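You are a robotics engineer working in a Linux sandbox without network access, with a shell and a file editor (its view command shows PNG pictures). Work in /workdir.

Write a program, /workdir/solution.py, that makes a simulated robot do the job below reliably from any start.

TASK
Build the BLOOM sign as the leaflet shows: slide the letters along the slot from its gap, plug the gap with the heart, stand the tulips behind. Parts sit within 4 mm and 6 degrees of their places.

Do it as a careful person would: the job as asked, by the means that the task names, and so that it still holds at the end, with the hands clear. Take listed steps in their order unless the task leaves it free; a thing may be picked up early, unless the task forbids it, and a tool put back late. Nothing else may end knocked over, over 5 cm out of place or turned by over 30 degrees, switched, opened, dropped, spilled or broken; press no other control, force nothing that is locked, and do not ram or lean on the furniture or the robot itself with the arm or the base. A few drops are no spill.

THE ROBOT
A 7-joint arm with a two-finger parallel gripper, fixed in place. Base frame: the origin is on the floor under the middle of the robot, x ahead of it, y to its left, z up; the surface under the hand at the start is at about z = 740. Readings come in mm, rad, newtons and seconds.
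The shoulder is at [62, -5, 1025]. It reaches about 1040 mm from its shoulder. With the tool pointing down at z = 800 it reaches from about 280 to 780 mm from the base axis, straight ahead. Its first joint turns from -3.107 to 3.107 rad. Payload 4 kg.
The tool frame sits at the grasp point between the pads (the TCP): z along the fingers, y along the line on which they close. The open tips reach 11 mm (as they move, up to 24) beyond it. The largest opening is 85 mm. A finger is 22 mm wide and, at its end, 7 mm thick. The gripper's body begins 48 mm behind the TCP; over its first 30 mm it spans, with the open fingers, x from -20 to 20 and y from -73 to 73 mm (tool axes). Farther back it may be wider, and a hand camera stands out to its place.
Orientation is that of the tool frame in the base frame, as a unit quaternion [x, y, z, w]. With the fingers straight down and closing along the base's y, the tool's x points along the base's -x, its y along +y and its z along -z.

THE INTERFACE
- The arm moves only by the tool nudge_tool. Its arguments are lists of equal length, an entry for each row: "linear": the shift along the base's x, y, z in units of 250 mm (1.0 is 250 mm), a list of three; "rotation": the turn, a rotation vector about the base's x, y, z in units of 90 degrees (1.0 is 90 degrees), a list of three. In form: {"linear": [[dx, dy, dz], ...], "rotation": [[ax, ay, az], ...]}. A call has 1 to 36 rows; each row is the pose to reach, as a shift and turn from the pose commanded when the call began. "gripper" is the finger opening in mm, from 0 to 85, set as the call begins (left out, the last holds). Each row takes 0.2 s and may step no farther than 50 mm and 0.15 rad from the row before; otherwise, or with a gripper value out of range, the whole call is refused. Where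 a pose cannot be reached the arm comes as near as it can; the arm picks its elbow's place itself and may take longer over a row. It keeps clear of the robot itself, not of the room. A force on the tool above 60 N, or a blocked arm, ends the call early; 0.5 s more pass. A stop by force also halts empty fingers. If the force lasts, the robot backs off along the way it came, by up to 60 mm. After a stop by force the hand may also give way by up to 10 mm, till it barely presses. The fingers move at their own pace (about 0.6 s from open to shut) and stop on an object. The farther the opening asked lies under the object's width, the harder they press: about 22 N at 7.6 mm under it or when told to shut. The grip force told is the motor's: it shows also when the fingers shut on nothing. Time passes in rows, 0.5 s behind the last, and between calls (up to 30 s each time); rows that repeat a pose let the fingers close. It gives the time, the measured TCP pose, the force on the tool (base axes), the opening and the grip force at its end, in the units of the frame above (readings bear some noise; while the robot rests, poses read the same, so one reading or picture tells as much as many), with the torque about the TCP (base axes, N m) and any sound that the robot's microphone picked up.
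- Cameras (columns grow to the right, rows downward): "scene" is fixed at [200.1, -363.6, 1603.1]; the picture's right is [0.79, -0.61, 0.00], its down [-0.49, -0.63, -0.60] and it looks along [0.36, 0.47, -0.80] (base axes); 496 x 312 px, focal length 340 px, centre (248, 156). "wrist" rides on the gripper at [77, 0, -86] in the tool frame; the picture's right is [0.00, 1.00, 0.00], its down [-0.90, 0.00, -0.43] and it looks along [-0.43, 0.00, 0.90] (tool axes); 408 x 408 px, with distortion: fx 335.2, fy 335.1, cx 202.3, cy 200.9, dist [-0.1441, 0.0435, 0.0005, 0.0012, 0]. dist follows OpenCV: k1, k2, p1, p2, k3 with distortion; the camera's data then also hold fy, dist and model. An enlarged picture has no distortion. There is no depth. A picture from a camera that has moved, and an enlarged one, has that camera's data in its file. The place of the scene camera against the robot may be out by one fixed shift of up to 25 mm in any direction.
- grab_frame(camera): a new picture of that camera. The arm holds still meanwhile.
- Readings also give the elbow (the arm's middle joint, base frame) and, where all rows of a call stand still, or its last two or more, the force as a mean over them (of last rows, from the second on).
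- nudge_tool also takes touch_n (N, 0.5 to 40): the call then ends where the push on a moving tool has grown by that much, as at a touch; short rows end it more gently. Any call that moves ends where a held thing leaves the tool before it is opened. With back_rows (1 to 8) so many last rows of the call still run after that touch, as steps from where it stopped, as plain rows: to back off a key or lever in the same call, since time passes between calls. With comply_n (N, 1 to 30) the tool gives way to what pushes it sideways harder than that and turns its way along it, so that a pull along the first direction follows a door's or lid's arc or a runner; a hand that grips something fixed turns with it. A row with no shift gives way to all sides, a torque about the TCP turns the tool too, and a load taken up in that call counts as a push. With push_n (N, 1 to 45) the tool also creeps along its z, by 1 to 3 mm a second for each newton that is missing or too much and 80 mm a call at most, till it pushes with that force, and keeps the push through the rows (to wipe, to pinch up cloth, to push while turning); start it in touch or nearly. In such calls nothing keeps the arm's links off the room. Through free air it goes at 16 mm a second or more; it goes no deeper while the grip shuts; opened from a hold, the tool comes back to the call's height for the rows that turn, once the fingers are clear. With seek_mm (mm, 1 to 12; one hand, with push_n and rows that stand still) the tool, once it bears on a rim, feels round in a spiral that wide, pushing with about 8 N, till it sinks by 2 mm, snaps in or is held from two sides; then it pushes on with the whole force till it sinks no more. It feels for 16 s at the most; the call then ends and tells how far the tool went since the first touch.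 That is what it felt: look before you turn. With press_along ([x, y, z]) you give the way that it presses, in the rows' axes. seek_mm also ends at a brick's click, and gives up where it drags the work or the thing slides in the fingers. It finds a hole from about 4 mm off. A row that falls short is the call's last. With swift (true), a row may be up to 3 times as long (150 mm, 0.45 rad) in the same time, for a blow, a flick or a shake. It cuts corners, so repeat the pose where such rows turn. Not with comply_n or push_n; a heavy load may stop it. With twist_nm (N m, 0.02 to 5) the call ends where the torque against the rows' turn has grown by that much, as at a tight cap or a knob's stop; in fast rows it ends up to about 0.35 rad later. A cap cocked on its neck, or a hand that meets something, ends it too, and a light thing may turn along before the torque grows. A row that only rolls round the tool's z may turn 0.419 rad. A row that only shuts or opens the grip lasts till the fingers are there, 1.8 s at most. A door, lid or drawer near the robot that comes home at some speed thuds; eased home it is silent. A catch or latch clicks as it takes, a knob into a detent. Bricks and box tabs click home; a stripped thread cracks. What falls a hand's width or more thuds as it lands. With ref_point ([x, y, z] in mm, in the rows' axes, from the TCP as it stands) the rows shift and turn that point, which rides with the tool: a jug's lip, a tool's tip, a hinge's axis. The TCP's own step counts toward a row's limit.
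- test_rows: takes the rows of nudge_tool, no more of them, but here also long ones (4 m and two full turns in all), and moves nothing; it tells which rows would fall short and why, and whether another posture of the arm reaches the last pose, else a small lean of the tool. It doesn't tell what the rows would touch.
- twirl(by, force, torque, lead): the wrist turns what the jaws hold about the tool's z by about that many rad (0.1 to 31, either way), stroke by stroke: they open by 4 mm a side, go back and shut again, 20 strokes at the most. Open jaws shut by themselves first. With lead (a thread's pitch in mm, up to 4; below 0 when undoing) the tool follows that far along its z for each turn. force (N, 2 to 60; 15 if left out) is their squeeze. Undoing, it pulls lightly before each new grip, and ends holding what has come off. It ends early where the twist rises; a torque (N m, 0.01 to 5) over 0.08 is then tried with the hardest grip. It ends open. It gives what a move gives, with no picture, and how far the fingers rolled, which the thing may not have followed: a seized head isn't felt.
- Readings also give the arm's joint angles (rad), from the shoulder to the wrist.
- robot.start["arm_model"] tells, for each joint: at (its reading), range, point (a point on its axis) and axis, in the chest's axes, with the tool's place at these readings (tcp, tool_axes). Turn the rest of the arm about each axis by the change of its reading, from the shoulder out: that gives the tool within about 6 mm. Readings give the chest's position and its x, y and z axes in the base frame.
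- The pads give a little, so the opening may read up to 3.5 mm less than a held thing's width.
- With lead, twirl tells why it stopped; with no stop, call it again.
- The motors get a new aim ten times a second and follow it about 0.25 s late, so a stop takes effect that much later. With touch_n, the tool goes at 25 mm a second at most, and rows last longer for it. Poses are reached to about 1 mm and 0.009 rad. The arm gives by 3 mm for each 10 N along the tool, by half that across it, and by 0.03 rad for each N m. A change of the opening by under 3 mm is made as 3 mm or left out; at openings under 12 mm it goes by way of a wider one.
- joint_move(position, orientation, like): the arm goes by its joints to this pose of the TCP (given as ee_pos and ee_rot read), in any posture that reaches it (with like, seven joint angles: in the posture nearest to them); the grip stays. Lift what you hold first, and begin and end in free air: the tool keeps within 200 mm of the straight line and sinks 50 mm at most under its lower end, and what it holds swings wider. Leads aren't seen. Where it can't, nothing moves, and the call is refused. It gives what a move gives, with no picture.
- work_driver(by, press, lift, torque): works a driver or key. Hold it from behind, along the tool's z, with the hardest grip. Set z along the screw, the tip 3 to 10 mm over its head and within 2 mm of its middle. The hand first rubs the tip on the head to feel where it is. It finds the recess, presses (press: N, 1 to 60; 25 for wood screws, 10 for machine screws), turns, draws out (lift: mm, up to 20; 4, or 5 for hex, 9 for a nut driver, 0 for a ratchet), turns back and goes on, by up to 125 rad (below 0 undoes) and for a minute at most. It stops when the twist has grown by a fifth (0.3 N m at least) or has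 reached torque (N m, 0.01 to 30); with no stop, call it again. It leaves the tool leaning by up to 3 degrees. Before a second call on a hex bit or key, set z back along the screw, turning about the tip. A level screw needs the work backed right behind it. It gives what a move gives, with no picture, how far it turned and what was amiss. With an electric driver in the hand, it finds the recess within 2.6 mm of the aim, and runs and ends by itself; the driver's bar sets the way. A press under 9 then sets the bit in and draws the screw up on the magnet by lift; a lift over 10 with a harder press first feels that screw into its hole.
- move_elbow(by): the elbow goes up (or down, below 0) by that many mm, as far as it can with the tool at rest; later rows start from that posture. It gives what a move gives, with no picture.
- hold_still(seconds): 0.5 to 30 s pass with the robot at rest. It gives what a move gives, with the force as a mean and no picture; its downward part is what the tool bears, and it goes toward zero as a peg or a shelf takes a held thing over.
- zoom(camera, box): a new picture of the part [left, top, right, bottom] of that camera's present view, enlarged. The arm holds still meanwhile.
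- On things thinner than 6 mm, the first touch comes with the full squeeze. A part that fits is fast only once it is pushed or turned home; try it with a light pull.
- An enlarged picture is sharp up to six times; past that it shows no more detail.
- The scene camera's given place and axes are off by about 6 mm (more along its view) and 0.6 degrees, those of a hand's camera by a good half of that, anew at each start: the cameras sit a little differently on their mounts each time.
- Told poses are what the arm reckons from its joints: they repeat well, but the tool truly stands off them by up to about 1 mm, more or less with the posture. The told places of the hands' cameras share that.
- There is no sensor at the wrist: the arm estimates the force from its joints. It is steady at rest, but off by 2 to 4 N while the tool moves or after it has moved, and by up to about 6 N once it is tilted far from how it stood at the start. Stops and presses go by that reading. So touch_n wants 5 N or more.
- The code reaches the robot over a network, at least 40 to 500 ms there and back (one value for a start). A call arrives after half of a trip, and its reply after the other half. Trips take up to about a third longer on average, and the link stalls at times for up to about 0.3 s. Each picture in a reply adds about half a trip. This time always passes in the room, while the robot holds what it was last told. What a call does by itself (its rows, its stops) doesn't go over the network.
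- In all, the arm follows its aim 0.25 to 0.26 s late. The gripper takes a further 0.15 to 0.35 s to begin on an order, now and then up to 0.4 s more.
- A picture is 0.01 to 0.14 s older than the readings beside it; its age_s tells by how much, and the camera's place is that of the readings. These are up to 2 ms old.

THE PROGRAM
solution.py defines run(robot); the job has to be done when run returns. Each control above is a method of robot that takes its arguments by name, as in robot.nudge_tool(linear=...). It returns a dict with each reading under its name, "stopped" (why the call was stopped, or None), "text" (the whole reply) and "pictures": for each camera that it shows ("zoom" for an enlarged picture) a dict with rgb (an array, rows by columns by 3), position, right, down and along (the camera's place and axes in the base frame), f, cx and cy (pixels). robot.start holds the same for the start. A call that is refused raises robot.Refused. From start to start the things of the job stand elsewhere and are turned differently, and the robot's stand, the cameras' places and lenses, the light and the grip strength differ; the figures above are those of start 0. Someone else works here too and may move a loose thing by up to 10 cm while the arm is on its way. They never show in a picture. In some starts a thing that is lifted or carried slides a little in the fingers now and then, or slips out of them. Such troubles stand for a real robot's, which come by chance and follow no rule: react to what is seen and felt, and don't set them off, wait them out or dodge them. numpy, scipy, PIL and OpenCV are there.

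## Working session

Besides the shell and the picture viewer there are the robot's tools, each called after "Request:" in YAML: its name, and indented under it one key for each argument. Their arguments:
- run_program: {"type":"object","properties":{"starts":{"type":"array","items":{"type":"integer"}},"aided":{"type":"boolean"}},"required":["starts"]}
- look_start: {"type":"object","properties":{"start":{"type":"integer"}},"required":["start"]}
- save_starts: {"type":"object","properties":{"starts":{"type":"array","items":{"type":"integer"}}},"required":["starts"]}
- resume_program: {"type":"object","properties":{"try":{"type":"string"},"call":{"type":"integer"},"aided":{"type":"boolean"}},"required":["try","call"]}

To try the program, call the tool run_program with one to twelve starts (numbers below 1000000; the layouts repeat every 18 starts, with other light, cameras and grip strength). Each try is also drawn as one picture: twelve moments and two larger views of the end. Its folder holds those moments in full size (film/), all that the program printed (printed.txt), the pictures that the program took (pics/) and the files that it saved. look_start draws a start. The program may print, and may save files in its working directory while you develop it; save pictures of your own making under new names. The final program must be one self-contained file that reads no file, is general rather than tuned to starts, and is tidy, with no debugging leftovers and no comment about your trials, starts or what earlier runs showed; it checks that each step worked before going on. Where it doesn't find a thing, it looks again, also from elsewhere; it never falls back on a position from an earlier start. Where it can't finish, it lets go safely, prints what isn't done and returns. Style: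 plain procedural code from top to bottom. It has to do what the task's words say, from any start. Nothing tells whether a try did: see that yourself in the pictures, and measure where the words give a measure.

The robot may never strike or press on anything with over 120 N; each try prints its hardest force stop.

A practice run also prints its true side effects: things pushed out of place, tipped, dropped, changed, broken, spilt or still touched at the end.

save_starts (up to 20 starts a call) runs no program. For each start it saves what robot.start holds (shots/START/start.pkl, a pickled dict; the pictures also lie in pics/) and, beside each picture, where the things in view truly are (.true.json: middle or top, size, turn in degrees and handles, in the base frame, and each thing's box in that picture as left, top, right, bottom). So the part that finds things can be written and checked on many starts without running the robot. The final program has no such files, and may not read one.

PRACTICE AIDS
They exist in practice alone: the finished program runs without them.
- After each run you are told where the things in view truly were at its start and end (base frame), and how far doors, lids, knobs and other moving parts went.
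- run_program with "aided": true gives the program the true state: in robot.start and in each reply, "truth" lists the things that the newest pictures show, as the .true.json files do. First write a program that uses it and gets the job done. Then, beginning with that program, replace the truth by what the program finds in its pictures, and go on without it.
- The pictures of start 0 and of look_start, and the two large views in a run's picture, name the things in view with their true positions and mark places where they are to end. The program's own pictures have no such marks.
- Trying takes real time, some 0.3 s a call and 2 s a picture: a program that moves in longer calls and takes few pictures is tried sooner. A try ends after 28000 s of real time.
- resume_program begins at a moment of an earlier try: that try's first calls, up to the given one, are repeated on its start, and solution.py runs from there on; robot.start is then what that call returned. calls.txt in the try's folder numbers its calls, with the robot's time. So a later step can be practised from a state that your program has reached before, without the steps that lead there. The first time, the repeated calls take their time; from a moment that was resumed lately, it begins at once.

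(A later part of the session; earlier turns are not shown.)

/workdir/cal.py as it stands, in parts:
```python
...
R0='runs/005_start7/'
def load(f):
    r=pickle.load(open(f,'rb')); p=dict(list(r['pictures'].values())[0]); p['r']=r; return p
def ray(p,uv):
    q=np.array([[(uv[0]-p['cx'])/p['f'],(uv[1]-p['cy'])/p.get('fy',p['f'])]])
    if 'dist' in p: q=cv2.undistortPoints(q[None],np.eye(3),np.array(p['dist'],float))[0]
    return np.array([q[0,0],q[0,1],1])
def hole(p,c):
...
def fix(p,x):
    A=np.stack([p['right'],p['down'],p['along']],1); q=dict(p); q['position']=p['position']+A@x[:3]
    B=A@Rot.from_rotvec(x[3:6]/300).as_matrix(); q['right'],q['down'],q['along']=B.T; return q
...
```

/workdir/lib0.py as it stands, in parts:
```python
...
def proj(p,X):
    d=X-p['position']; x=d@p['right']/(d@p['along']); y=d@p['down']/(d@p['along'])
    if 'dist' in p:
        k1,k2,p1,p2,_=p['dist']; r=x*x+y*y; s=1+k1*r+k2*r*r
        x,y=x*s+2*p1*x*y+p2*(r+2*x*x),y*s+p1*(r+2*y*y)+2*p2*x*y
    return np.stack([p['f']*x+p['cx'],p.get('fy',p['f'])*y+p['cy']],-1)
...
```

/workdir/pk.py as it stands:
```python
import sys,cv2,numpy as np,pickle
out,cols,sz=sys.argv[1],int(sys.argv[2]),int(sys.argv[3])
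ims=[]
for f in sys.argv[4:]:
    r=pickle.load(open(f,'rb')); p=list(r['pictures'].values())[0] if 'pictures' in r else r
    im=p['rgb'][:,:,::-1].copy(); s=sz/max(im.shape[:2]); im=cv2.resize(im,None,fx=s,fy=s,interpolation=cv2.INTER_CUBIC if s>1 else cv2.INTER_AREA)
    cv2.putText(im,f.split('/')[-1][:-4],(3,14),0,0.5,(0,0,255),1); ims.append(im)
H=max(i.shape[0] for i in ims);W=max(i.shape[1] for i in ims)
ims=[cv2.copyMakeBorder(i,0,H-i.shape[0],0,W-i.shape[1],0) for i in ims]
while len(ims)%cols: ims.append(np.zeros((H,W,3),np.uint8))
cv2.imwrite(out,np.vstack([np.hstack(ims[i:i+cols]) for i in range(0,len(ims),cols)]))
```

View /workdir/runs/006_start10/film.png

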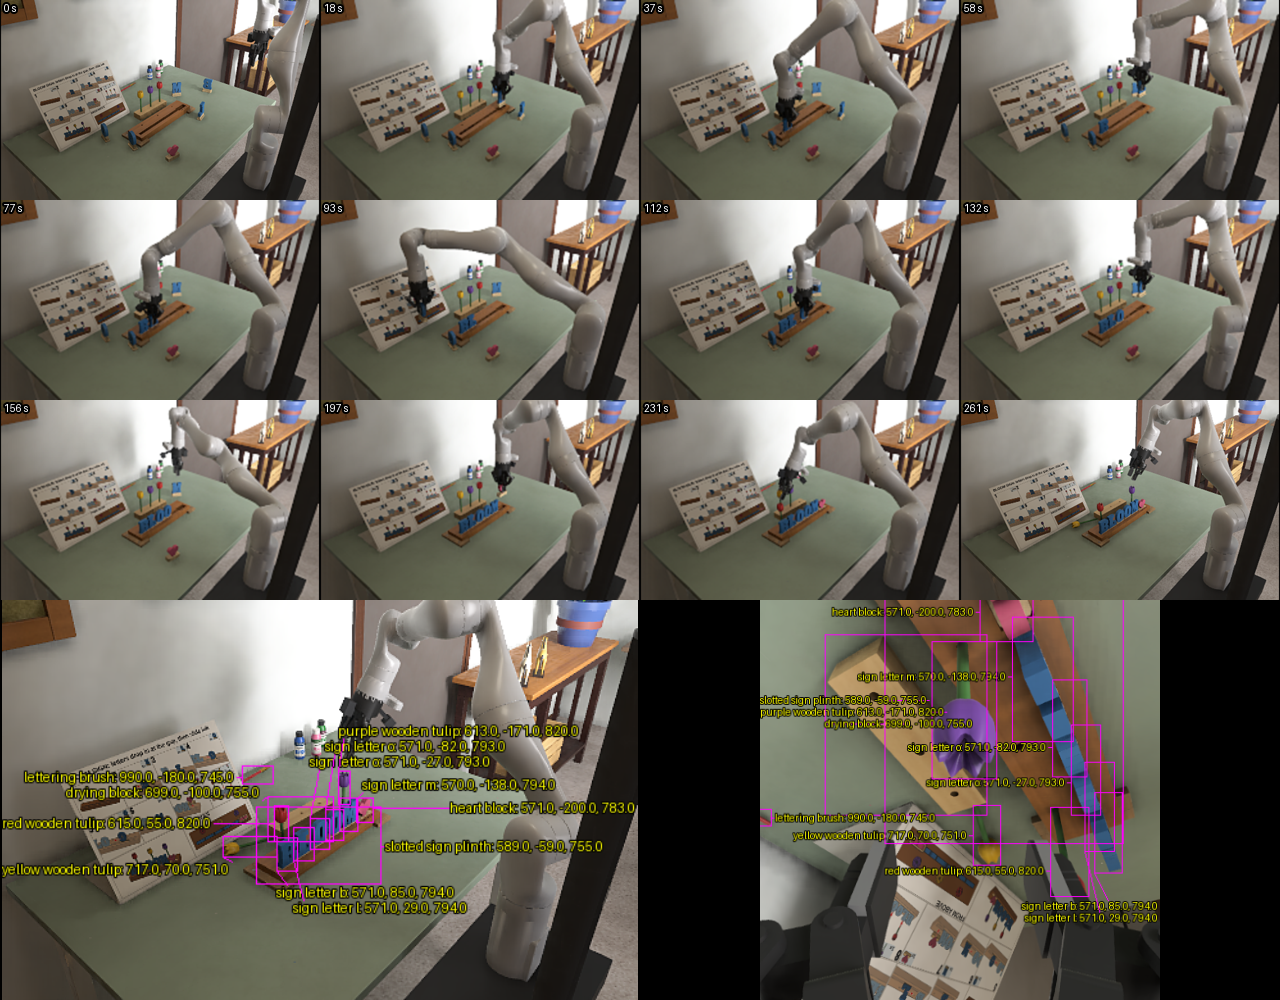

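```bash
cd /workdir; R=runs/006_start10; grep -v ^STOP $R/printed.txt | sed -e 's/stopped in row.*got err/TOUCH err/' -e 's/\["stopped.*//' | sed -n '/^heart/,/^purple/p'; ls $R/*.pkl | xargs -n1 basename | tr '\n' ' '; python3 pk.py v/a.png 4 408 $R/w01*.pkl $R/w02* $R/w03* $R/w04* $R/w05* $R/w06* $R/w09* $R/w10* $R/w3[678]* $R/w41* $R/z_red.pkl $R/zz*.pkl
```

```text
heart block
   truth [([379.0, 110.0, 771.0], 78.0, 0)]
   down None err [-0.8 -0.1  0.1] pos [378.2, 109.9, 788.1] F [0.5, -0.2, 0.0] T [0.12, -0.04, 0.16] w 38.1 0.1 []
   shut None err [-1.1 -0.1  0.1] pos [377.9, 109.9, 788.1] F [0.2, -0.4, 0.4] T [0.16, -0.04, 0.16] w 14.1 33.6 []
   lift None err [-0.3 -0.7  0.2] pos [378.7, 109.3, 898.2] F [-0.9, -0.5, -2.3] T [0.05, -0.05, 0.01] w 14.1 33.9 []
   truth [([378.0, 110.0, 881.0], 78.0, 0)]
   over None err [-0.4 -0.4 -0.2] pos [571.6, -200.4, 832.8] F [0.1, 0.1, -1.2] T [0.11, -0.16, -0.17] w 14.1 34.0 []
   truth [([571.0, -202.0, 815.0], -90.0, 0)]
   in TOUCH err [0. 0. 0.] pos [572.3, -199.1, 816.0] F [-0.1, 0.2, 1.3] T [0.18, -0.31, 0.18] w 14.1 33.7 
   truth [([571.0, -200.0, 799.0], -90.0, 0)]
   rest None err [-0.3 -0.5  0.4] pos [572.0, -199.6, 816.4] F [-0.4, 2.3, 2.2] T [0.08, -0.19, 0.12] w 14.1 33.5 []
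   open None err [-0.4 -1.2  0. ] pos [571.9, -200.3, 817.5] F [0.2, -0.3, -0.7] T [-0.09, -0.01, -0.01] w 26.4 0.1 []
   truth [([571.0, -200.0, 783.0], -90.0, 0)]
   truth [([571.0, -200.0, 783.0], -90.0, 0)]
red wooden tulip
   truth [([698.0, -172.0, 818.0], -92.0, 2)]
   down None err [-0.4 -0.8 -0.1] pos [695.9, -175.7, 877.2] F [-0.7, 0.1, 0.3] T [-0.07, -0.34, -0.03] w 50.4 0.1 []
   truth [([698.0, -172.0, 818.0], -92.0, 2)]
   shut None err [-0.2 -0.8  0.4] pos [696.1, -175.7, 877.7] F [-0.7, 0.2, 0.7] T [-0.07, -0.33, -0.03] w 31.2 34.2 []
   truth [([697.0, -171.0, 818.0], -92.0, 1)]
   lift None err [-0.8 -1.3  0.5] pos [695.5, -176.2, 917.8] F [-0.2, -1.1, -2.4] T [0.24, -0.08, -0.07] w 31.2 33.0 []
   truth [([697.0, -172.0, 858.0], -92.0, 1)]
   over None err [-1.1 -1.1  0.6] pos [612.2, 48.0, 909.9] F [-1.1, -1.1, -1.0] T [0.25, -0.38, -0.15] w 31.2 33.9 []
   truth [([613.0, 52.0, 850.0], -92.0, 1)]
   in TOUCH err [0. 0. 0.] pos [612.9, 47.9, 879.8] F [0.1, -1.0, 0.1] T [0.07, -0.11, 0.08] w 31.2 33.8 
   truth [([614.0, 52.0, 820.0], -92.0, 1)]
   open None err [0.1 0.1 0. ] pos [613.0, 48.0, 879.8] F [0.1, -0.7, -0.2] T [0.09, -0.11, 0.08] w 50.4 0.1 []
   truth [([615.0, 55.0, 820.0], -92.0, 3)]
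yellow wooden tulip
   truth [([705.0, -32.0, 818.0], -88.0, 4)]
   down None err [-0.5 -0.7 -0.5] pos [700.8, -35.6, 876.8] F [-0.1, 0.2, 0.4] T [-0.14, -0.1, -0.19] w 50.4 0.1 []
   truth [([705.0, -32.0, 818.0], -88.0, 4)]
   shut None err [-0.4 -0.6  0. ] pos [700.9, -35.5, 877.3] F [-0.2, 0.2, 0.6] T [-0.13, -0.11, -0.2] w 30.8 33.6 []
   truth [([702.0, -30.0, 818.0], -87.0, 1)]
   lift None err [ 0.1  0.3 -0.5] pos [701.4, -34.6, 916.8] F [-0.6, -0.3, -1.8] T [0.05, -0.37, -0.05] w 30.8 33.1 []
   truth [([703.0, -30.0, 857.0], -87.0, 1)]
   over None err [-0.6  0.5 -0.6] pos [611.7, -64.4, 909.7] F [0.0, 0.0, 0.1] T [0.07, -0.07, -0.18] w 30.8 33.6 []
   truth [([613.0, -59.0, 851.0], -87.0, 1)]
   in TOUCH err [0. 0. 0.] pos [612.4, -64.9, 900.8] F [-0.4, -0.5, 0.6] T [-0.11, -0.19, -0.04] w 30.8 33.6 
   truth [([613.0, -60.0, 842.0], -87.0, 2)]
   open None err [-0.1  0.   0. ] pos [612.3, -64.9, 900.8] F [-0.4, -0.5, 0.6] T [-0.09, -0.2, -0.04] w 49.9 0.1 []
   truth [([717.0, 70.0, 751.0], -26.0, 85)]
purple wooden tulip
w01_b.pkl w02_b.pkl w03_b.pkl w04_b.pkl w05_b.pkl w06_b.pkl w07_b.pkl w08_l.pkl w09_l.pkl w10_l.pkl w11_l.pkl w12_l.pkl w13_l.pkl w14_l.pkl w15_o.pkl w16_o.pkl w17_o.pkl w18_o.pkl w19_o.pkl w20_o.pkl w21_o.pkl w22_o.pkl w23_o.pkl w24_o.pkl w25_o.pkl w26_o.pkl w27_o.pkl w28_o.pkl w29_m.pkl w30_m.pkl w31_m.pkl w32_m.pkl w33_m.pkl w34_m.pkl w35_m.pkl w36_block.pkl w37_block.pkl w38_block.pkl w39_block.pkl w40_block.pkl w41_block.pkl w42_tulip.pkl w43_tulip.pkl w44_tulip.pkl w45_tulip.pkl w46_tulip.pkl w47_tulip.pkl w48_tulip.pkl w49_tulip.pkl w50_tulip.pkl w51_tulip.pkl w52_tulip.pkl w53_tulip.pkl w54_tulip.pkl w55_tulip.pkl w56_tulip.pkl w57_tulip.pkl w58_tulip.pkl w59_tulip.pkl w60_tulip.pkl w61_tulip.pkl w62_tulip.pkl z_pur.pkl z_red.pkl z_yel.pkl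 zz_pur.pkl zz_red.pkl zz_yel.pkl 
```

View /workdir/v/a.png

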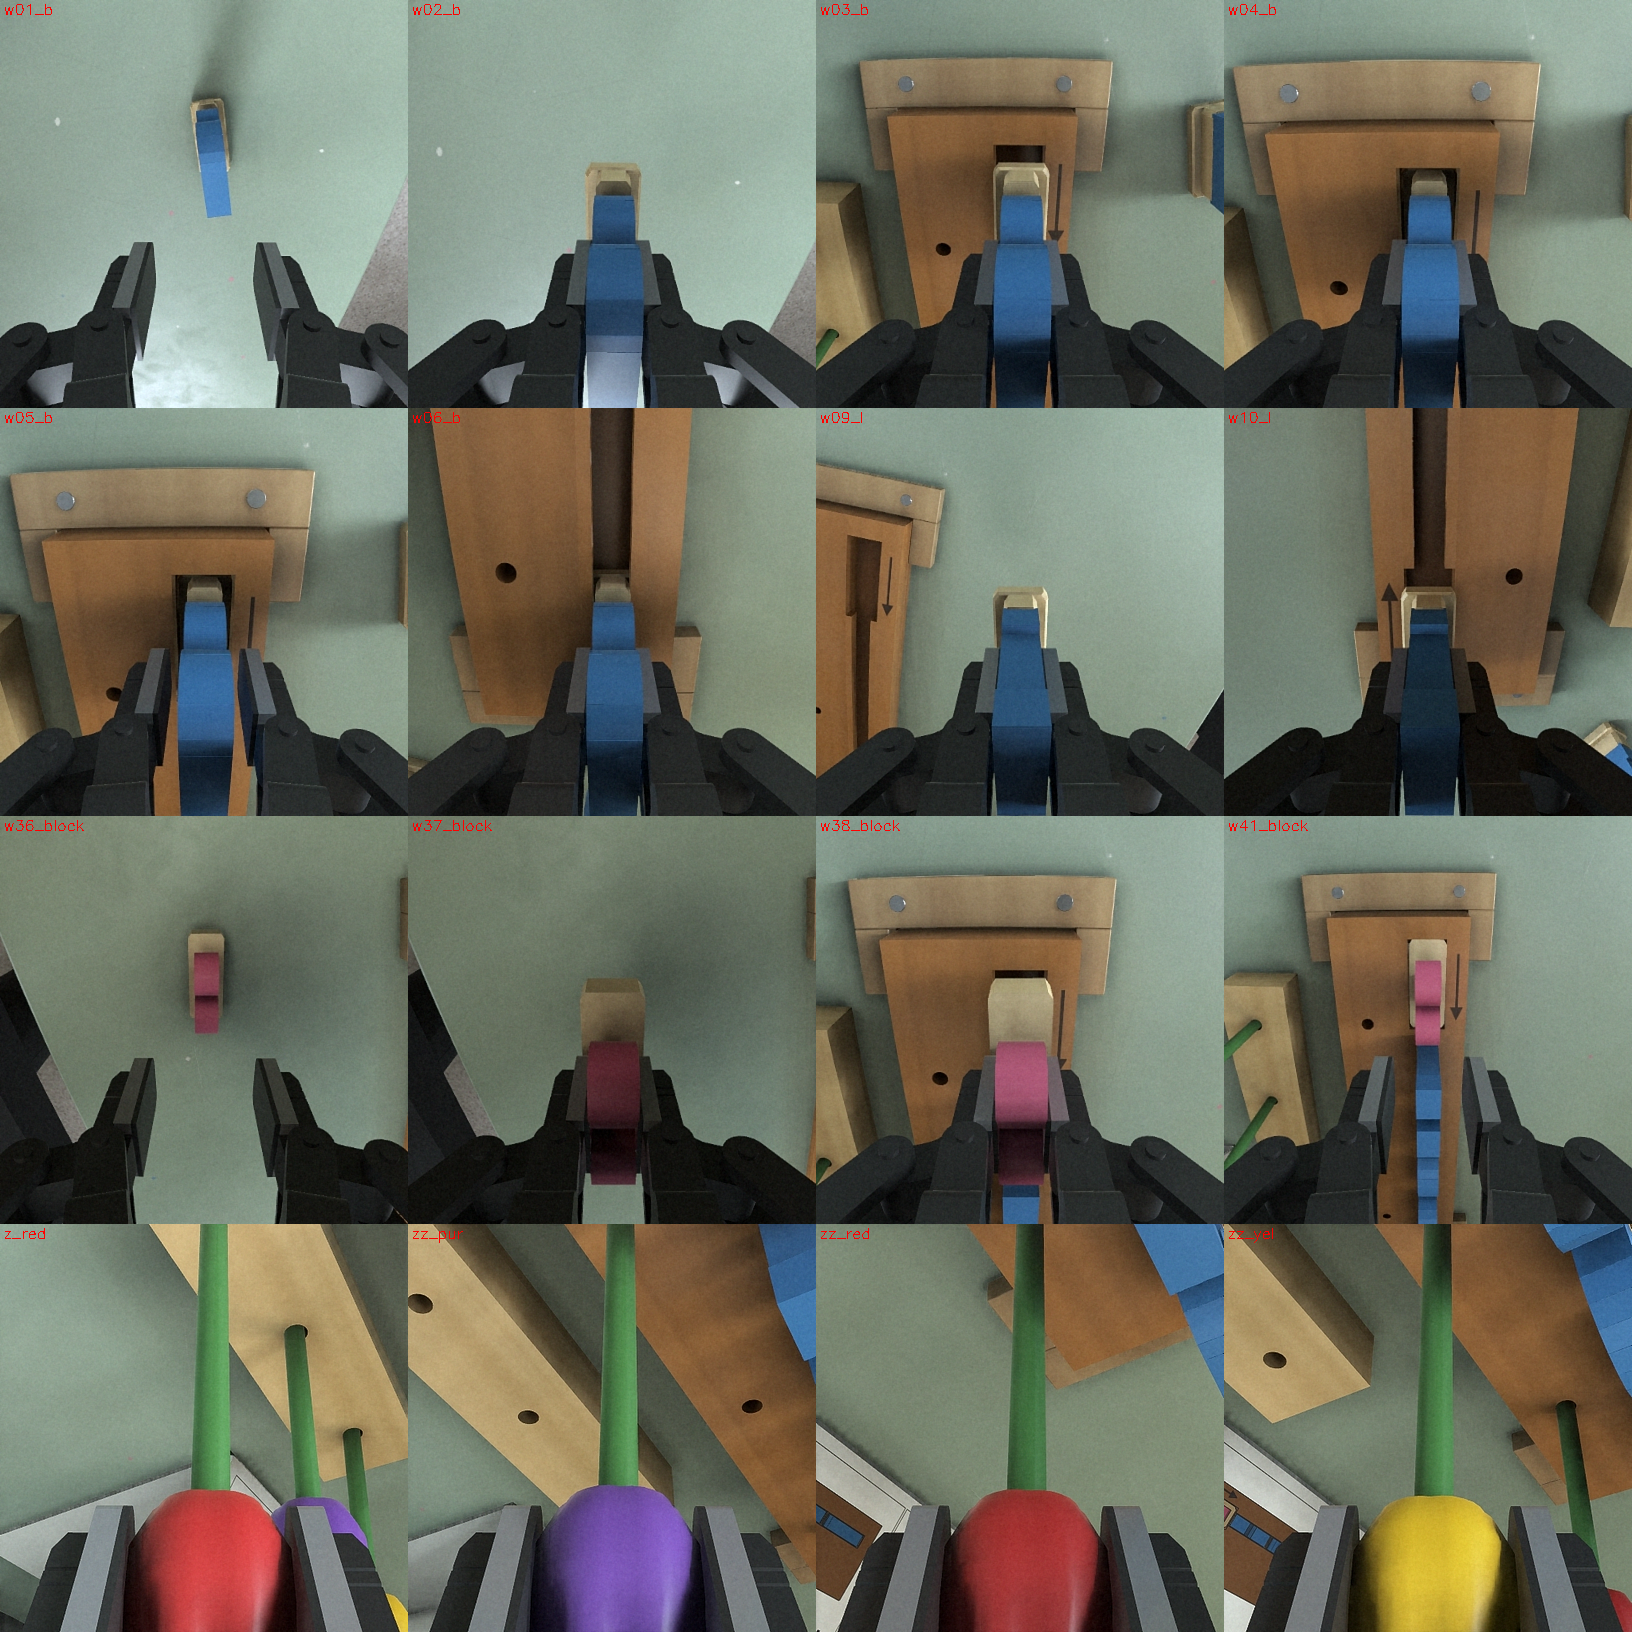

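```bash
cd /workdir; cat > t1.py <<'E'
from cal import *
for j in range(6):
    for a,b in [('cbl','cblz'),('cal','calz')]:
        p=load(R0+f'{a}{j}.pkl'); z=load(R0+f'{b}{j}.pkl')
        for off in (0,.5):
            P=dict(p,cx=p['cx']-off,cy=p['cy']-off); Z=dict(z,cx=z['cx']-off,cy=z['cy']-off)
            h=hole(P,[614,40,770]); g=hole(Z,[614,40,770])
            if h and g: print(j,b,off,((ray(P,h[0])-ray(Z,g[0]))[:2]*335).round(2),end=' | ')
    print()
x=np.load('x7.npy')
def face(f,c,yaw,x=None,y=-7):
    p=load(f); p['cx']-=.5; p['cy']-=.5
    if x is not None: p=fix(p,x)
    a=np.radians(yaw); X,Z=np.meshgrid(np.arange(-36,36,.125),np.arange(90,-6,-.125))
    W=np.stack([c[0]+X*np.cos(a)-y*np.sin(a),c[1]+X*np.sin(a)+y*np.cos(a),740+Z],-1); uv=proj(p,W).astype('f4')
    im=cv2.remap(p['rgb'][:,:,::-1].copy(),uv[...,0],uv[...,1],cv2.INTER_CUBIC)
    for g in range(-30,31,10): im[:,(g+36)*8]=im[:,(g+36)*8]//2+127
    for g in range(0,90,10): im[(90-g)*8]=im[(90-g)*8]//2+127
    return im
o=[face(R0+'b_123.pkl',[665,-313],-147,x),face(R0+'m_183.pkl',[730,-280],93,x,7),face(R0+'heart_-3.pkl',[508,24],87,x)]
R1='runs/004_start16/'
o2=[face(R1+'l1_270.0.pkl' if 0 else glob.glob(R1+'l1_270*')[0],[473,-65],-120),face(glob.glob(R1+'o2_90*')[0],[495,480],92,None,7),face(glob.glob(R1+'b0_270*')[0],[466,-266],-100)]
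cv2.imwrite('v/a.png',np.vstack([np.hstack(o),np.hstack(o2)]))
E
python3 t1.py
```

```text
0 cblz 0 [-0.41  0.07] | 0 cblz 0.5 [-0.    0.47] | 0 calz 0 [-0.14 -0.17] | 0 calz 0.5 [-0.16 -0.18] | 
1 cblz 0.5 [-0.1   0.12] | 1 calz 0 [-0.04 -0.08] | 1 calz 0.5 [-0.06 -0.1 ] | 
2 cblz 0 [-0.48 -0.33] | 2 cblz 0.5 [-0.08  0.07] | 2 calz 0 [-0.06 -0.05] | 2 calz 0.5 [-0.07 -0.07] | 
3 cblz 0 [-0.36 -0.53] | 3 cblz 0.5 [ 0.04 -0.12] | 3 calz 0 [-0.13 -0.05] | 3 calz 0.5 [-0.15 -0.05] | 
4 cblz 0 [-0.21 -0.3 ] | 4 cblz 0.5 [0.19 0.12] | 4 calz 0 [-0.02 -0.15] | 4 calz 0.5 [-0.03 -0.16] | 
5 calz 0 [ 0.07 -0.05] | 5 calz 0.5 [ 0.05 -0.08] | 
```

View /workdir/v/a.png

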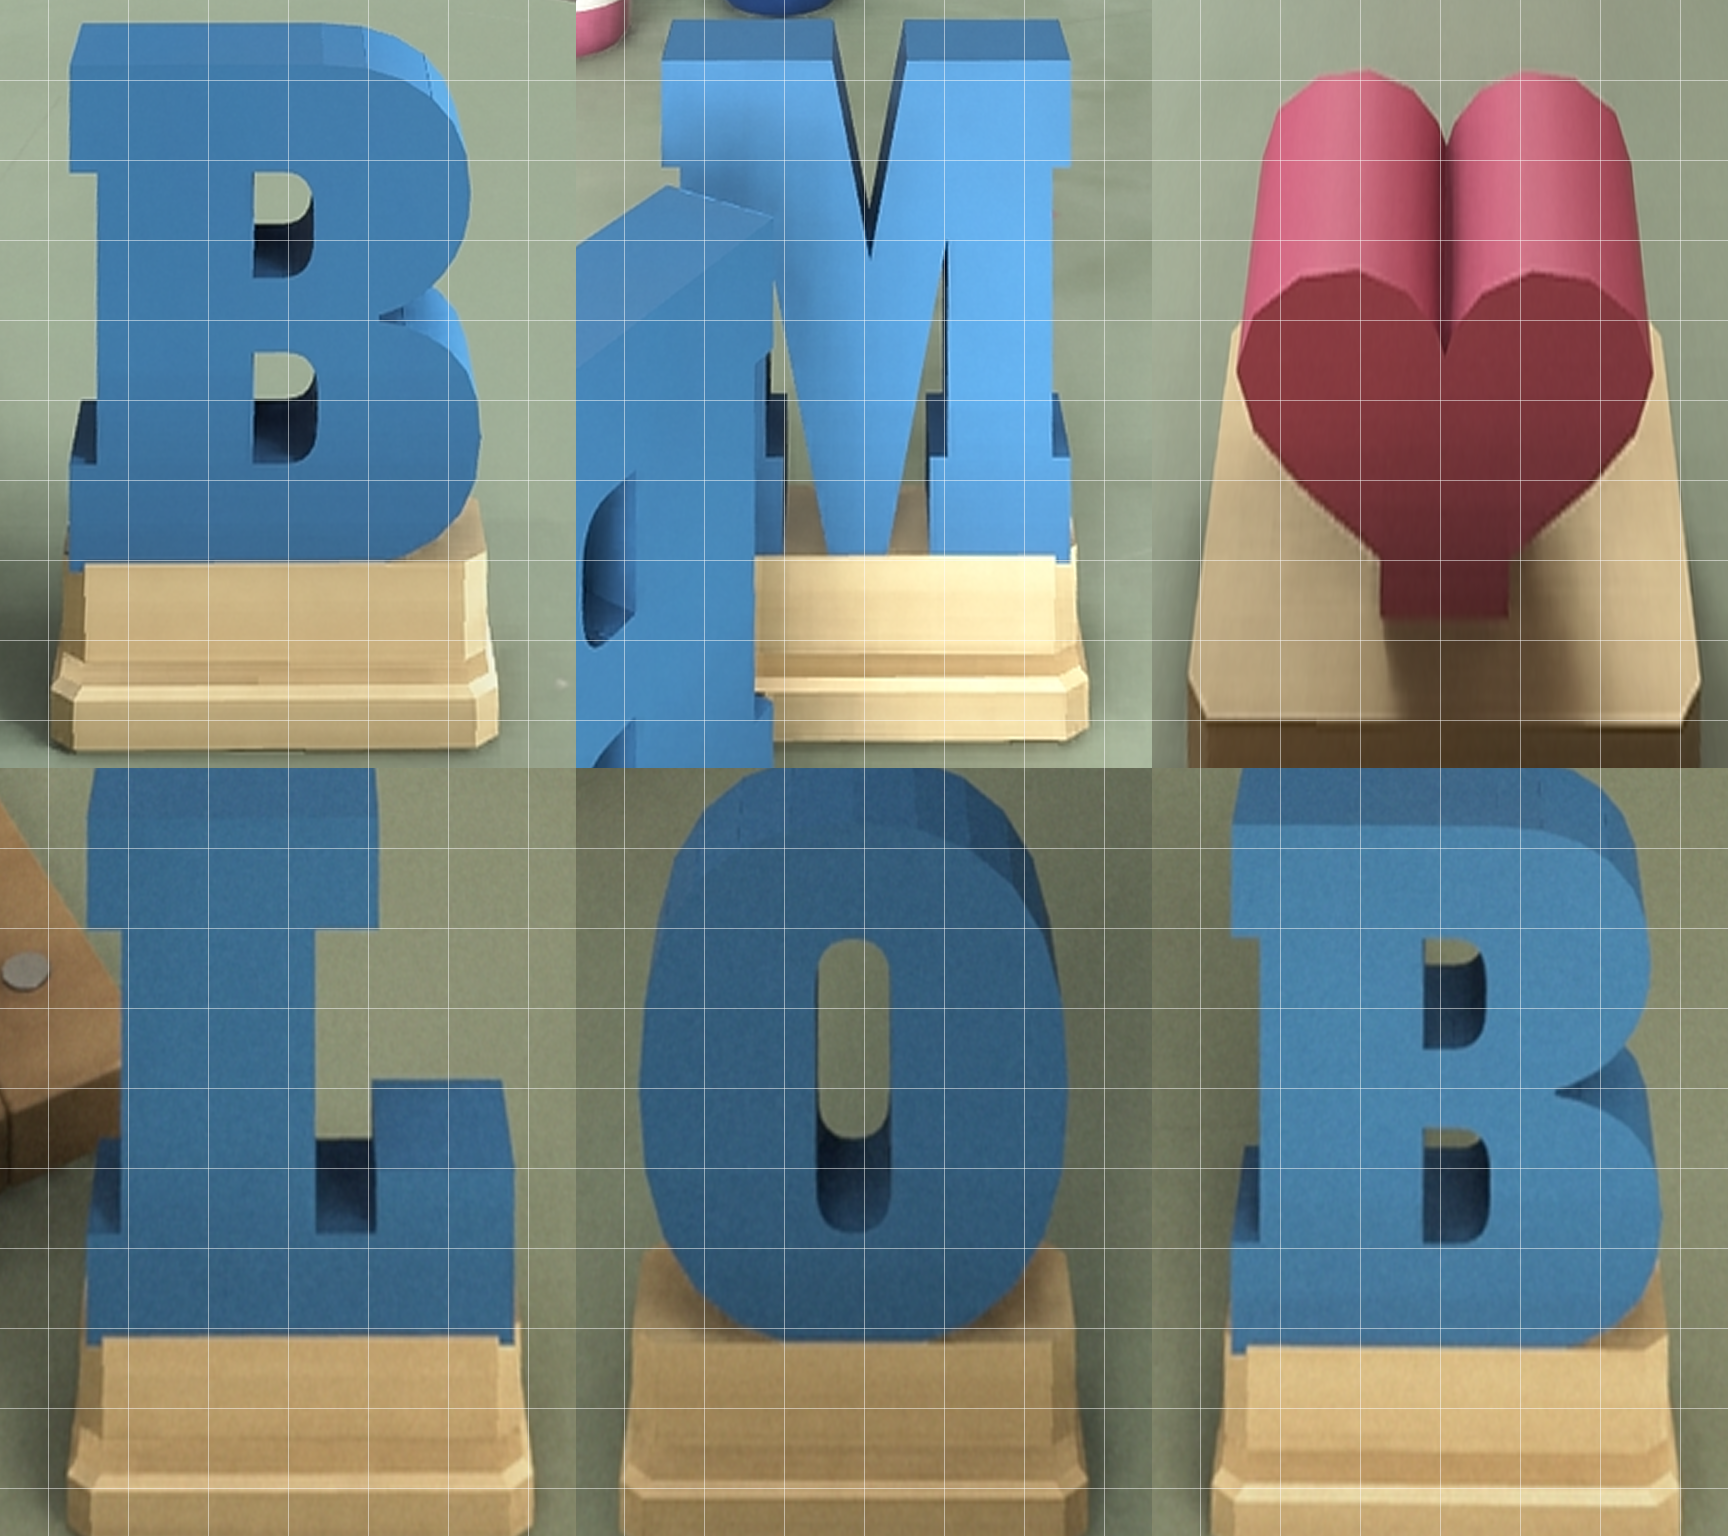

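Request:
save_starts:
  starts: [18,19,20,21,22,23,24,25,26,27,28,29,30,31,32,33,34,35]

```text
shots/18: start.pkl, pics/000_scene.true.json, pics/000_wrist.true.json
shots/19: start.pkl, pics/000_scene.true.json, pics/000_wrist.true.json
shots/20: start.pkl, pics/000_scene.true.json, pics/000_wrist.true.json
shots/21: start.pkl, pics/000_scene.true.json, pics/000_wrist.true.json
shots/22: start.pkl, pics/000_scene.true.json, pics/000_wrist.true.json
shots/23: start.pkl, pics/000_scene.true.json, pics/000_wrist.true.json
shots/24: start.pkl, pics/000_scene.true.json, pics/000_wrist.true.json
shots/25: start.pkl, pics/000_scene.true.json, pics/000_wrist.true.json
shots/26: start.pkl, pics/000_scene.true.json, pics/000_wrist.true.json
shots/27: start.pkl, pics/000_scene.true.json, pics/000_wrist.true.json
shots/28: start.pkl, pics/000_scene.true.json, pics/000_wrist.true.json
shots/29: start.pkl, pics/000_scene.true.json, pics/000_wrist.true.json
shots/30: start.pkl, pics/000_scene.true.json, pics/000_wrist.true.json
shots/31: start.pkl, pics/000_scene.true.json, pics/000_wrist.true.json
shots/32: start.pkl, pics/000_scene.true.json, pics/000_wrist.true.json
shots/33: start.pkl, pics/000_scene.true.json, pics/000_wrist.true.json
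shots/34: start.pkl, pics/000_scene.true.json, pics/000_wrist.true.json
shots/35: start.pkl, pics/000_scene.true.json, pics/000_wrist.true.json
```

```bash
cd /workdir; cat > t2.py <<'E'
import pickle,cv2,numpy as np,json
ims=[]
for s in range(36):
    d=pickle.load(open(f'shots/{s}/start.pkl','rb'))
    im=d['pictures']['wrist']['rgb']
    ims.append(cv2.resize(im[:,:,::-1],(204,204),interpolation=cv2.INTER_AREA))
    w=d['pictures']['wrist']
    print(s,np.median(im[:230].reshape(-1,3),0),w['f'],w['cx'],w['dist'][0],d['ee_pos'],d['pictures']['scene']['position'])
cv2.imwrite('v/a.png',np.vstack([np.hstack(ims[i:i+9]) for i in range(0,36,9)]))
for s in (0,18,1,19):
    T=json.load(open(f'shots/{s}/pics/000_scene.true.json'))['things']; print([(t['name'][-5:],t['centre'],t['yaw']) for t in T])
E
python3 t2.py
```

```text
0 [161. 171. 144.] 335.2 202.3 -0.1441 [400.7, 268.1, 1026.0] [ 200.1 -363.6 1603.1]
1 [180. 165. 135.] 335.2 202.3 -0.1441 [249.4, -281.5, 1119.9] [ 573.8  218.4 1595.8]
2 [139. 147. 120.] 335.2 202.3 -0.1441 [368.5, -327.5, 1020.5] [ 215.   713.6 1397.2]
3 [132. 143. 129.] 335.2 202.3 -0.1441 [126.2, -442.3, 1045.9] [ 404.   280.7 1559.6]
4 [162. 164. 134.] 335.2 202.3 -0.1441 [482.2, 254.2, 1057.4] [  73.7 -431.5 1459.9]
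5 [126. 128. 103.] 335.2 202.3 -0.1441 [421.1, -189.9, 1071.4] [ 277.5  714.1 1614.9]
6 [141. 135. 105.] 335.2 202.3 -0.1441 [431.7, -330.1, 1067.1] [-577.5 -833.3 1609.4]
7 [149. 155. 133.] 335.2 202.3 -0.1441 [480.8, -99.2, 1106.0] [ 240.4  608.  1486.3]
8 [158. 157. 133.] 335.2 202.3 -0.1441 [462.4, -83.3, 1064.7] [ 379.   753.9 1616.3]
9 [157. 154. 126.] 335.2 202.3 -0.1441 [459.7, 14.6, 1039.9] [   23.  -1086.1  1577.8]
10 [137. 152. 140.] 335.2 202.3 -0.1441 [278.1, -367.0, 1061.8] [-168.   817.6 1564.9]
11 [136. 136. 113.] 335.2 202.3 -0.1441 [360.1, -285.9, 1078.5] [-330.7 -476.7 1559.4]
12 [163. 165. 143.] 335.2 202.3 -0.1441 [506.1, 65.5, 1026.7] [  68.7 -947.1 1887.3]
13 [157. 166. 146.] 335.2 202.3 -0.1441 [439.5, -79.5, 1075.9] [ 103.8  503.  1559.7]
14 [152. 167. 148.] 335.2 202.3 -0.1441 [429.6, -175.7, 1105.3] [  96.5  437.3 1602.7]
15 [180. 184. 149.] 335.2 202.3 -0.1441 [339.7, -309.8, 1033.7] [ 176.4  668.3 1923.7]
16 [135. 139. 112.] 335.2 202.3 -0.1441 [441.7, -188.0, 1053.4] [ 335.1  851.6 1591.3]
17 [156. 165. 142.] 335.2 202.3 -0.1441 [468.6, -127.3, 1081.8] [-173.8 -624.  1712. ]
18 [141. 138. 111.] 335.2 202.3 -0.1441 [459.9, 12.1, 1035.8] [ 434.7  763.9 1440.9]
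19 [160. 168. 143.] 335.2 202.3 -0.1441 [173.0, -334.2, 1127.7] [-328.9 -660.  1518.1]
20 [163. 156. 131.] 335.2 202.3 -0.1441 [527.5, 98.6, 1024.2] [ 179.6 -519.  1441.5]
21 [161. 171. 152.] 335.2 202.3 -0.1441 [-23.7, -375.1, 1123.5] [ 649.7  568.6 1770. ]
22 [168. 174. 150.] 335.2 202.3 -0.1441 [460.0, -18.9, 1066.2] [ 173.1  857.  1433.5]
23 [136. 137. 110.] 335.2 202.3 -0.1441 [267.8, 325.2, 1021.5] [ 203.6  811.1 1979.6]
24 [159. 160. 128.] 335.2 202.3 -0.1441 [61.4, -371.9, 1107.6] [ 688.4  249.2 1329.9]
25 [148. 153. 125.] 335.2 202.3 -0.1441 [524.0, -143.9, 1035.4] [  -4.5  475.2 1385.5]
26 [123. 112.  86.] 335.2 202.3 -0.1441 [445.3, 43.6, 1106.1] [ 195.6  817.8 1475. ]
27 [132. 142. 118.] 335.2 202.3 -0.1441 [356.6, -337.5, 1055.4] [ 155.3  598.9 1468.7]
28 [165. 173. 147.] 335.2 202.3 -0.1441 [311.1, -338.5, 1083.7] [-188.8  622.1 1738. ]
29 [159. 177. 162.] 335.2 202.3 -0.1441 [128.5, -441.9, 1057.5] [ 541.1  250.2 1595. ]
30 [155. 178. 159.] 335.2 202.3 -0.1441 [311.2, -337.7, 1035.3] [ 345.   502.3 1672.1]
31 [175. 184. 152.] 335.2 202.3 -0.1441 [412.2, -313.9, 1020.2] [-156.2  803.9 1625.2]
32 [160. 151. 120.] 335.2 202.3 -0.1441 [427.4, 110.9, 1128.3] [ 291.2 -629.2 1647.7]
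33 [167. 167. 135.] 335.2 202.3 -0.1441 [352.0, -301.3, 1051.9] [ 173.5  506.3 1576.7]
34 [181. 185. 156.] 335.2 202.3 -0.1441 [425.6, -338.1, 1071.2] [ 205.   793.8 1607.4]
35 [179. 190. 156.] 335.2 202.3 -0.1441 [173.4, -426.1, 1060.1] [ 412.7  501.1 1975. ]
[('ter b', [618.0, -272.0, 782.0], -118.0), ('ter l', [533.0, -235.0, 782.0], 83.0), ('ter o', [549.0, 403.0, 781.0], 142.0), ('ter o', [436.0, 275.0, 781.0], -98.0), ('ter m', [688.0, -226.0, 782.0], -96.0), ('block', [795.0, 19.0, 771.0], 23.0), ('tulip', [708.0, -82.0, 751.0], 91.0), ('tulip', [720.0, 168.0, 751.0], -90.0), ('tulip', [711.0, 52.0, 818.0], -90.0), ('linth', [590.0, 40.0, 755.0], -90.0)]
[('ter b', [618.0, -272.0, 782.0], -118.0), ('ter l', [533.0, -235.0, 782.0], 83.0), ('ter o', [549.0, 403.0, 781.0], 142.0), ('ter o', [436.0, 275.0, 781.0], -98.0), ('ter m', [688.0, -226.0, 782.0], -96.0), ('block', [795.0, 19.0, 771.0], 23.0), ('tulip', [708.0, -82.0, 751.0], 91.0), ('tulip', [720.0, 168.0, 751.0], -90.0), ('tulip', [711.0, 52.0, 818.0], -90.0), ('linth', [590.0, 40.0, 755.0], -90.0), ('block', [709.0, 53.0, 755.0], -90.0)]
[('ter b', [90.0, -606.0, 782.0], -128.0), ('ter l', [119.0, -667.0, 782.0], -161.0), ('ter o', [623.0, -332.0, 781.0], -106.0), ('ter o', [486.0, -301.0, 781.0], 34.0), ('ter m', [190.0, -744.0, 782.0], -164.0), ('block', [554.0, -177.0, 771.0], 90.0), ('tulip', [375.0, -631.0, 818.0], -135.0), ('tulip', [557.0, -454.0, 756.0], 48.0), ('tulip', [514.0, -487.0, 751.0], -105.0), ('linth', [339.0, -495.0, 755.0], -135.0)]
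[('ter b', [90.0, -606.0, 782.0], -128.0), ('ter l', [119.0, -667.0, 782.0], -161.0), ('ter o', [623.0, -332.0, 781.0], -106.0), ('ter o', [486.0, -301.0, 781.0], 34.0), ('ter m', [190.0, -744.0, 782.0], -164.0), ('block', [554.0, -177.0, 771.0], 90.0), ('tulip', [375.0, -631.0, 818.0], -135.0), ('tulip', [557.0, -454.0, 756.0], 48.0), ('tulip', [514.0, -487.0, 751.0], -105.0), ('linth', [340.0, -495.0, 755.0], -135.0)]
```

View /workdir/v/a.png

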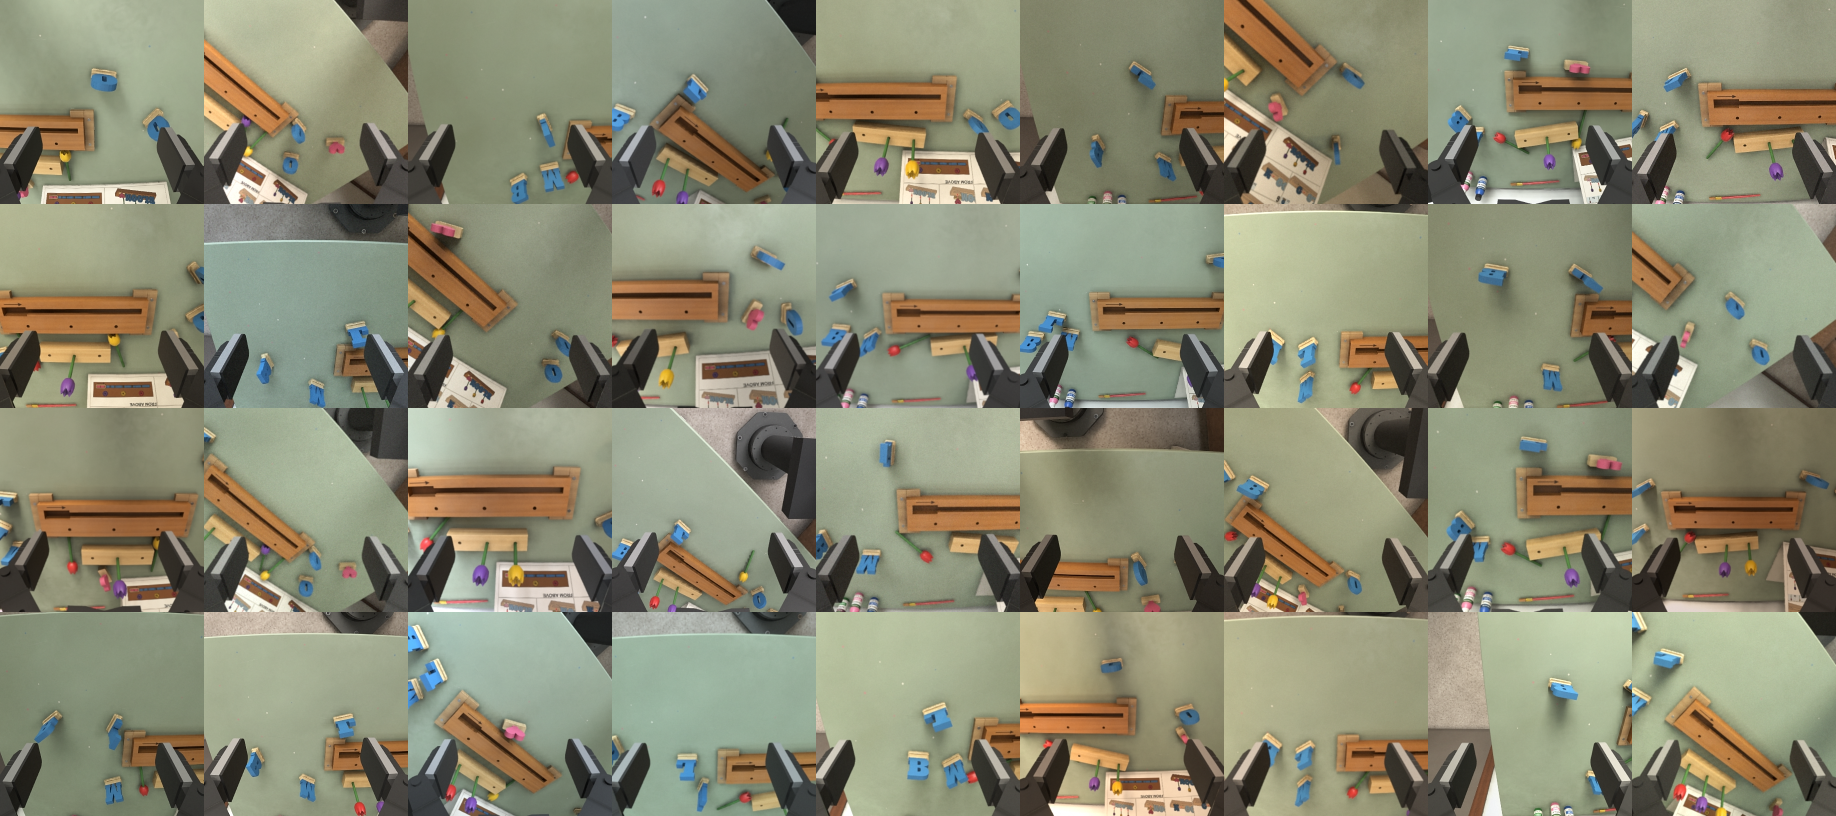

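```bash
cd /workdir; cat > t3.py <<'E'
from cal import *
import sys
def hand(w):
    y=w/2; k=y+7.7
    adv=np.sqrt(57.5**2-(k-13.2)**2)-44
    s=[(x,y+3.6,z+adv,3.7) for x in (-7.5,0,7.5) for z in (7.5,0,-8,-16,-23)]
    s+=[(x,y+8,-28+adv,9) for x in (-11,11)]
    for f in (0,.33,.66,1): s+=[(x,(y+25)*(1-f)+60*f,(-40+adv)*(1-f)+(-87+1.5*adv)*f,9) for x in (-6,6)]
    s+=[(x,(k+13)/2,-52+adv/2,9) for x in (-11,11)]
    s+=[(x,-b,z,r) for x,b,z,r in s]
    s+=[(0,b,-72,24) for b in (-22,0,22)]
    s+=[(0,0,z,42) for z in (-108,-130)]+[(0,0,z,48) for z in range(-160,-320,-30)]
    s+=[(82,0,-98,22),(55,0,-112,13)]+[(60,b,-160,24) for b in (-28,0,28)]+[(-50,b,z,20) for b in (-7,7) for z in (-88,-112)]
    return np.array(s,float)
o=[]
off=np.array([float(a) for a in sys.argv[1:]])
for j,(s,g) in enumerate([(0,85),(45,40),(90,85),(135,8),(170,85),(-90,8)]):
    p=load(R0+f'hand{j}.pkl'); R=Rot.from_euler('z',s,degrees=True).as_matrix()@np.diag([1,-1,-1.])
    H=hand(g); X=H[:,:3]@R.T+[520,60,950]; uv=(proj(p,X)+off)*1.2; r=H[:,3]*p['f']/((X-p['position'])@p['along'])*1.2
    im=cv2.resize(p['rgb'][:,:,::-1],None,fx=1.2,fy=1.2); im=(255*(im/255.)**.6).astype('u1')
    for c,q in zip(uv,r): cv2.circle(im,(int(c[0]),int(c[1])),int(q),(0,0,255),1)
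    o.append(im)
cv2.imwrite('v/a.png',np.vstack([np.hstack(o[:3]),np.hstack(o[3:])]))
for s in range(0,36,5):
    d=pickle.load(open(f'shots/{s}/start.pkl','rb')); p=d['pictures']['wrist']; R=Rot.from_quat(d['ee_rot']).as_matrix()
    print(R.T@(p['position']-d['ee_pos']),R.T@p['along'])
E
python3 t3.py 0 0
```

```text
[ 76.1   0.1 -86. ] [-4.307e-01  8.000e-04  9.025e-01]
[ 75.9  -0.9 -86. ] [-0.4295  0.001   0.9031]
[ 76.22804514   1.02804514 -86.05485609] [-4.30195337e-01  7.04662591e-04  9.02762591e-01]
[ 76.6  -1.  -86.1] [-4.299e-01  4.000e-04  9.029e-01]
[ 76.6  -1.  -85.8] [-4.305e-01 -9.000e-04  9.025e-01]
[ 77.5   0.3 -86.1] [-4.302e-01 -6.000e-04  9.027e-01]
[ 76.8         -0.72839837 -85.8016284 ] [-0.429      -0.0015066   0.90329879]
[ 76.7020466    0.94659795 -86.        ] [-4.30402339e-01 -7.39197661e-04  9.02600000e-01]
```

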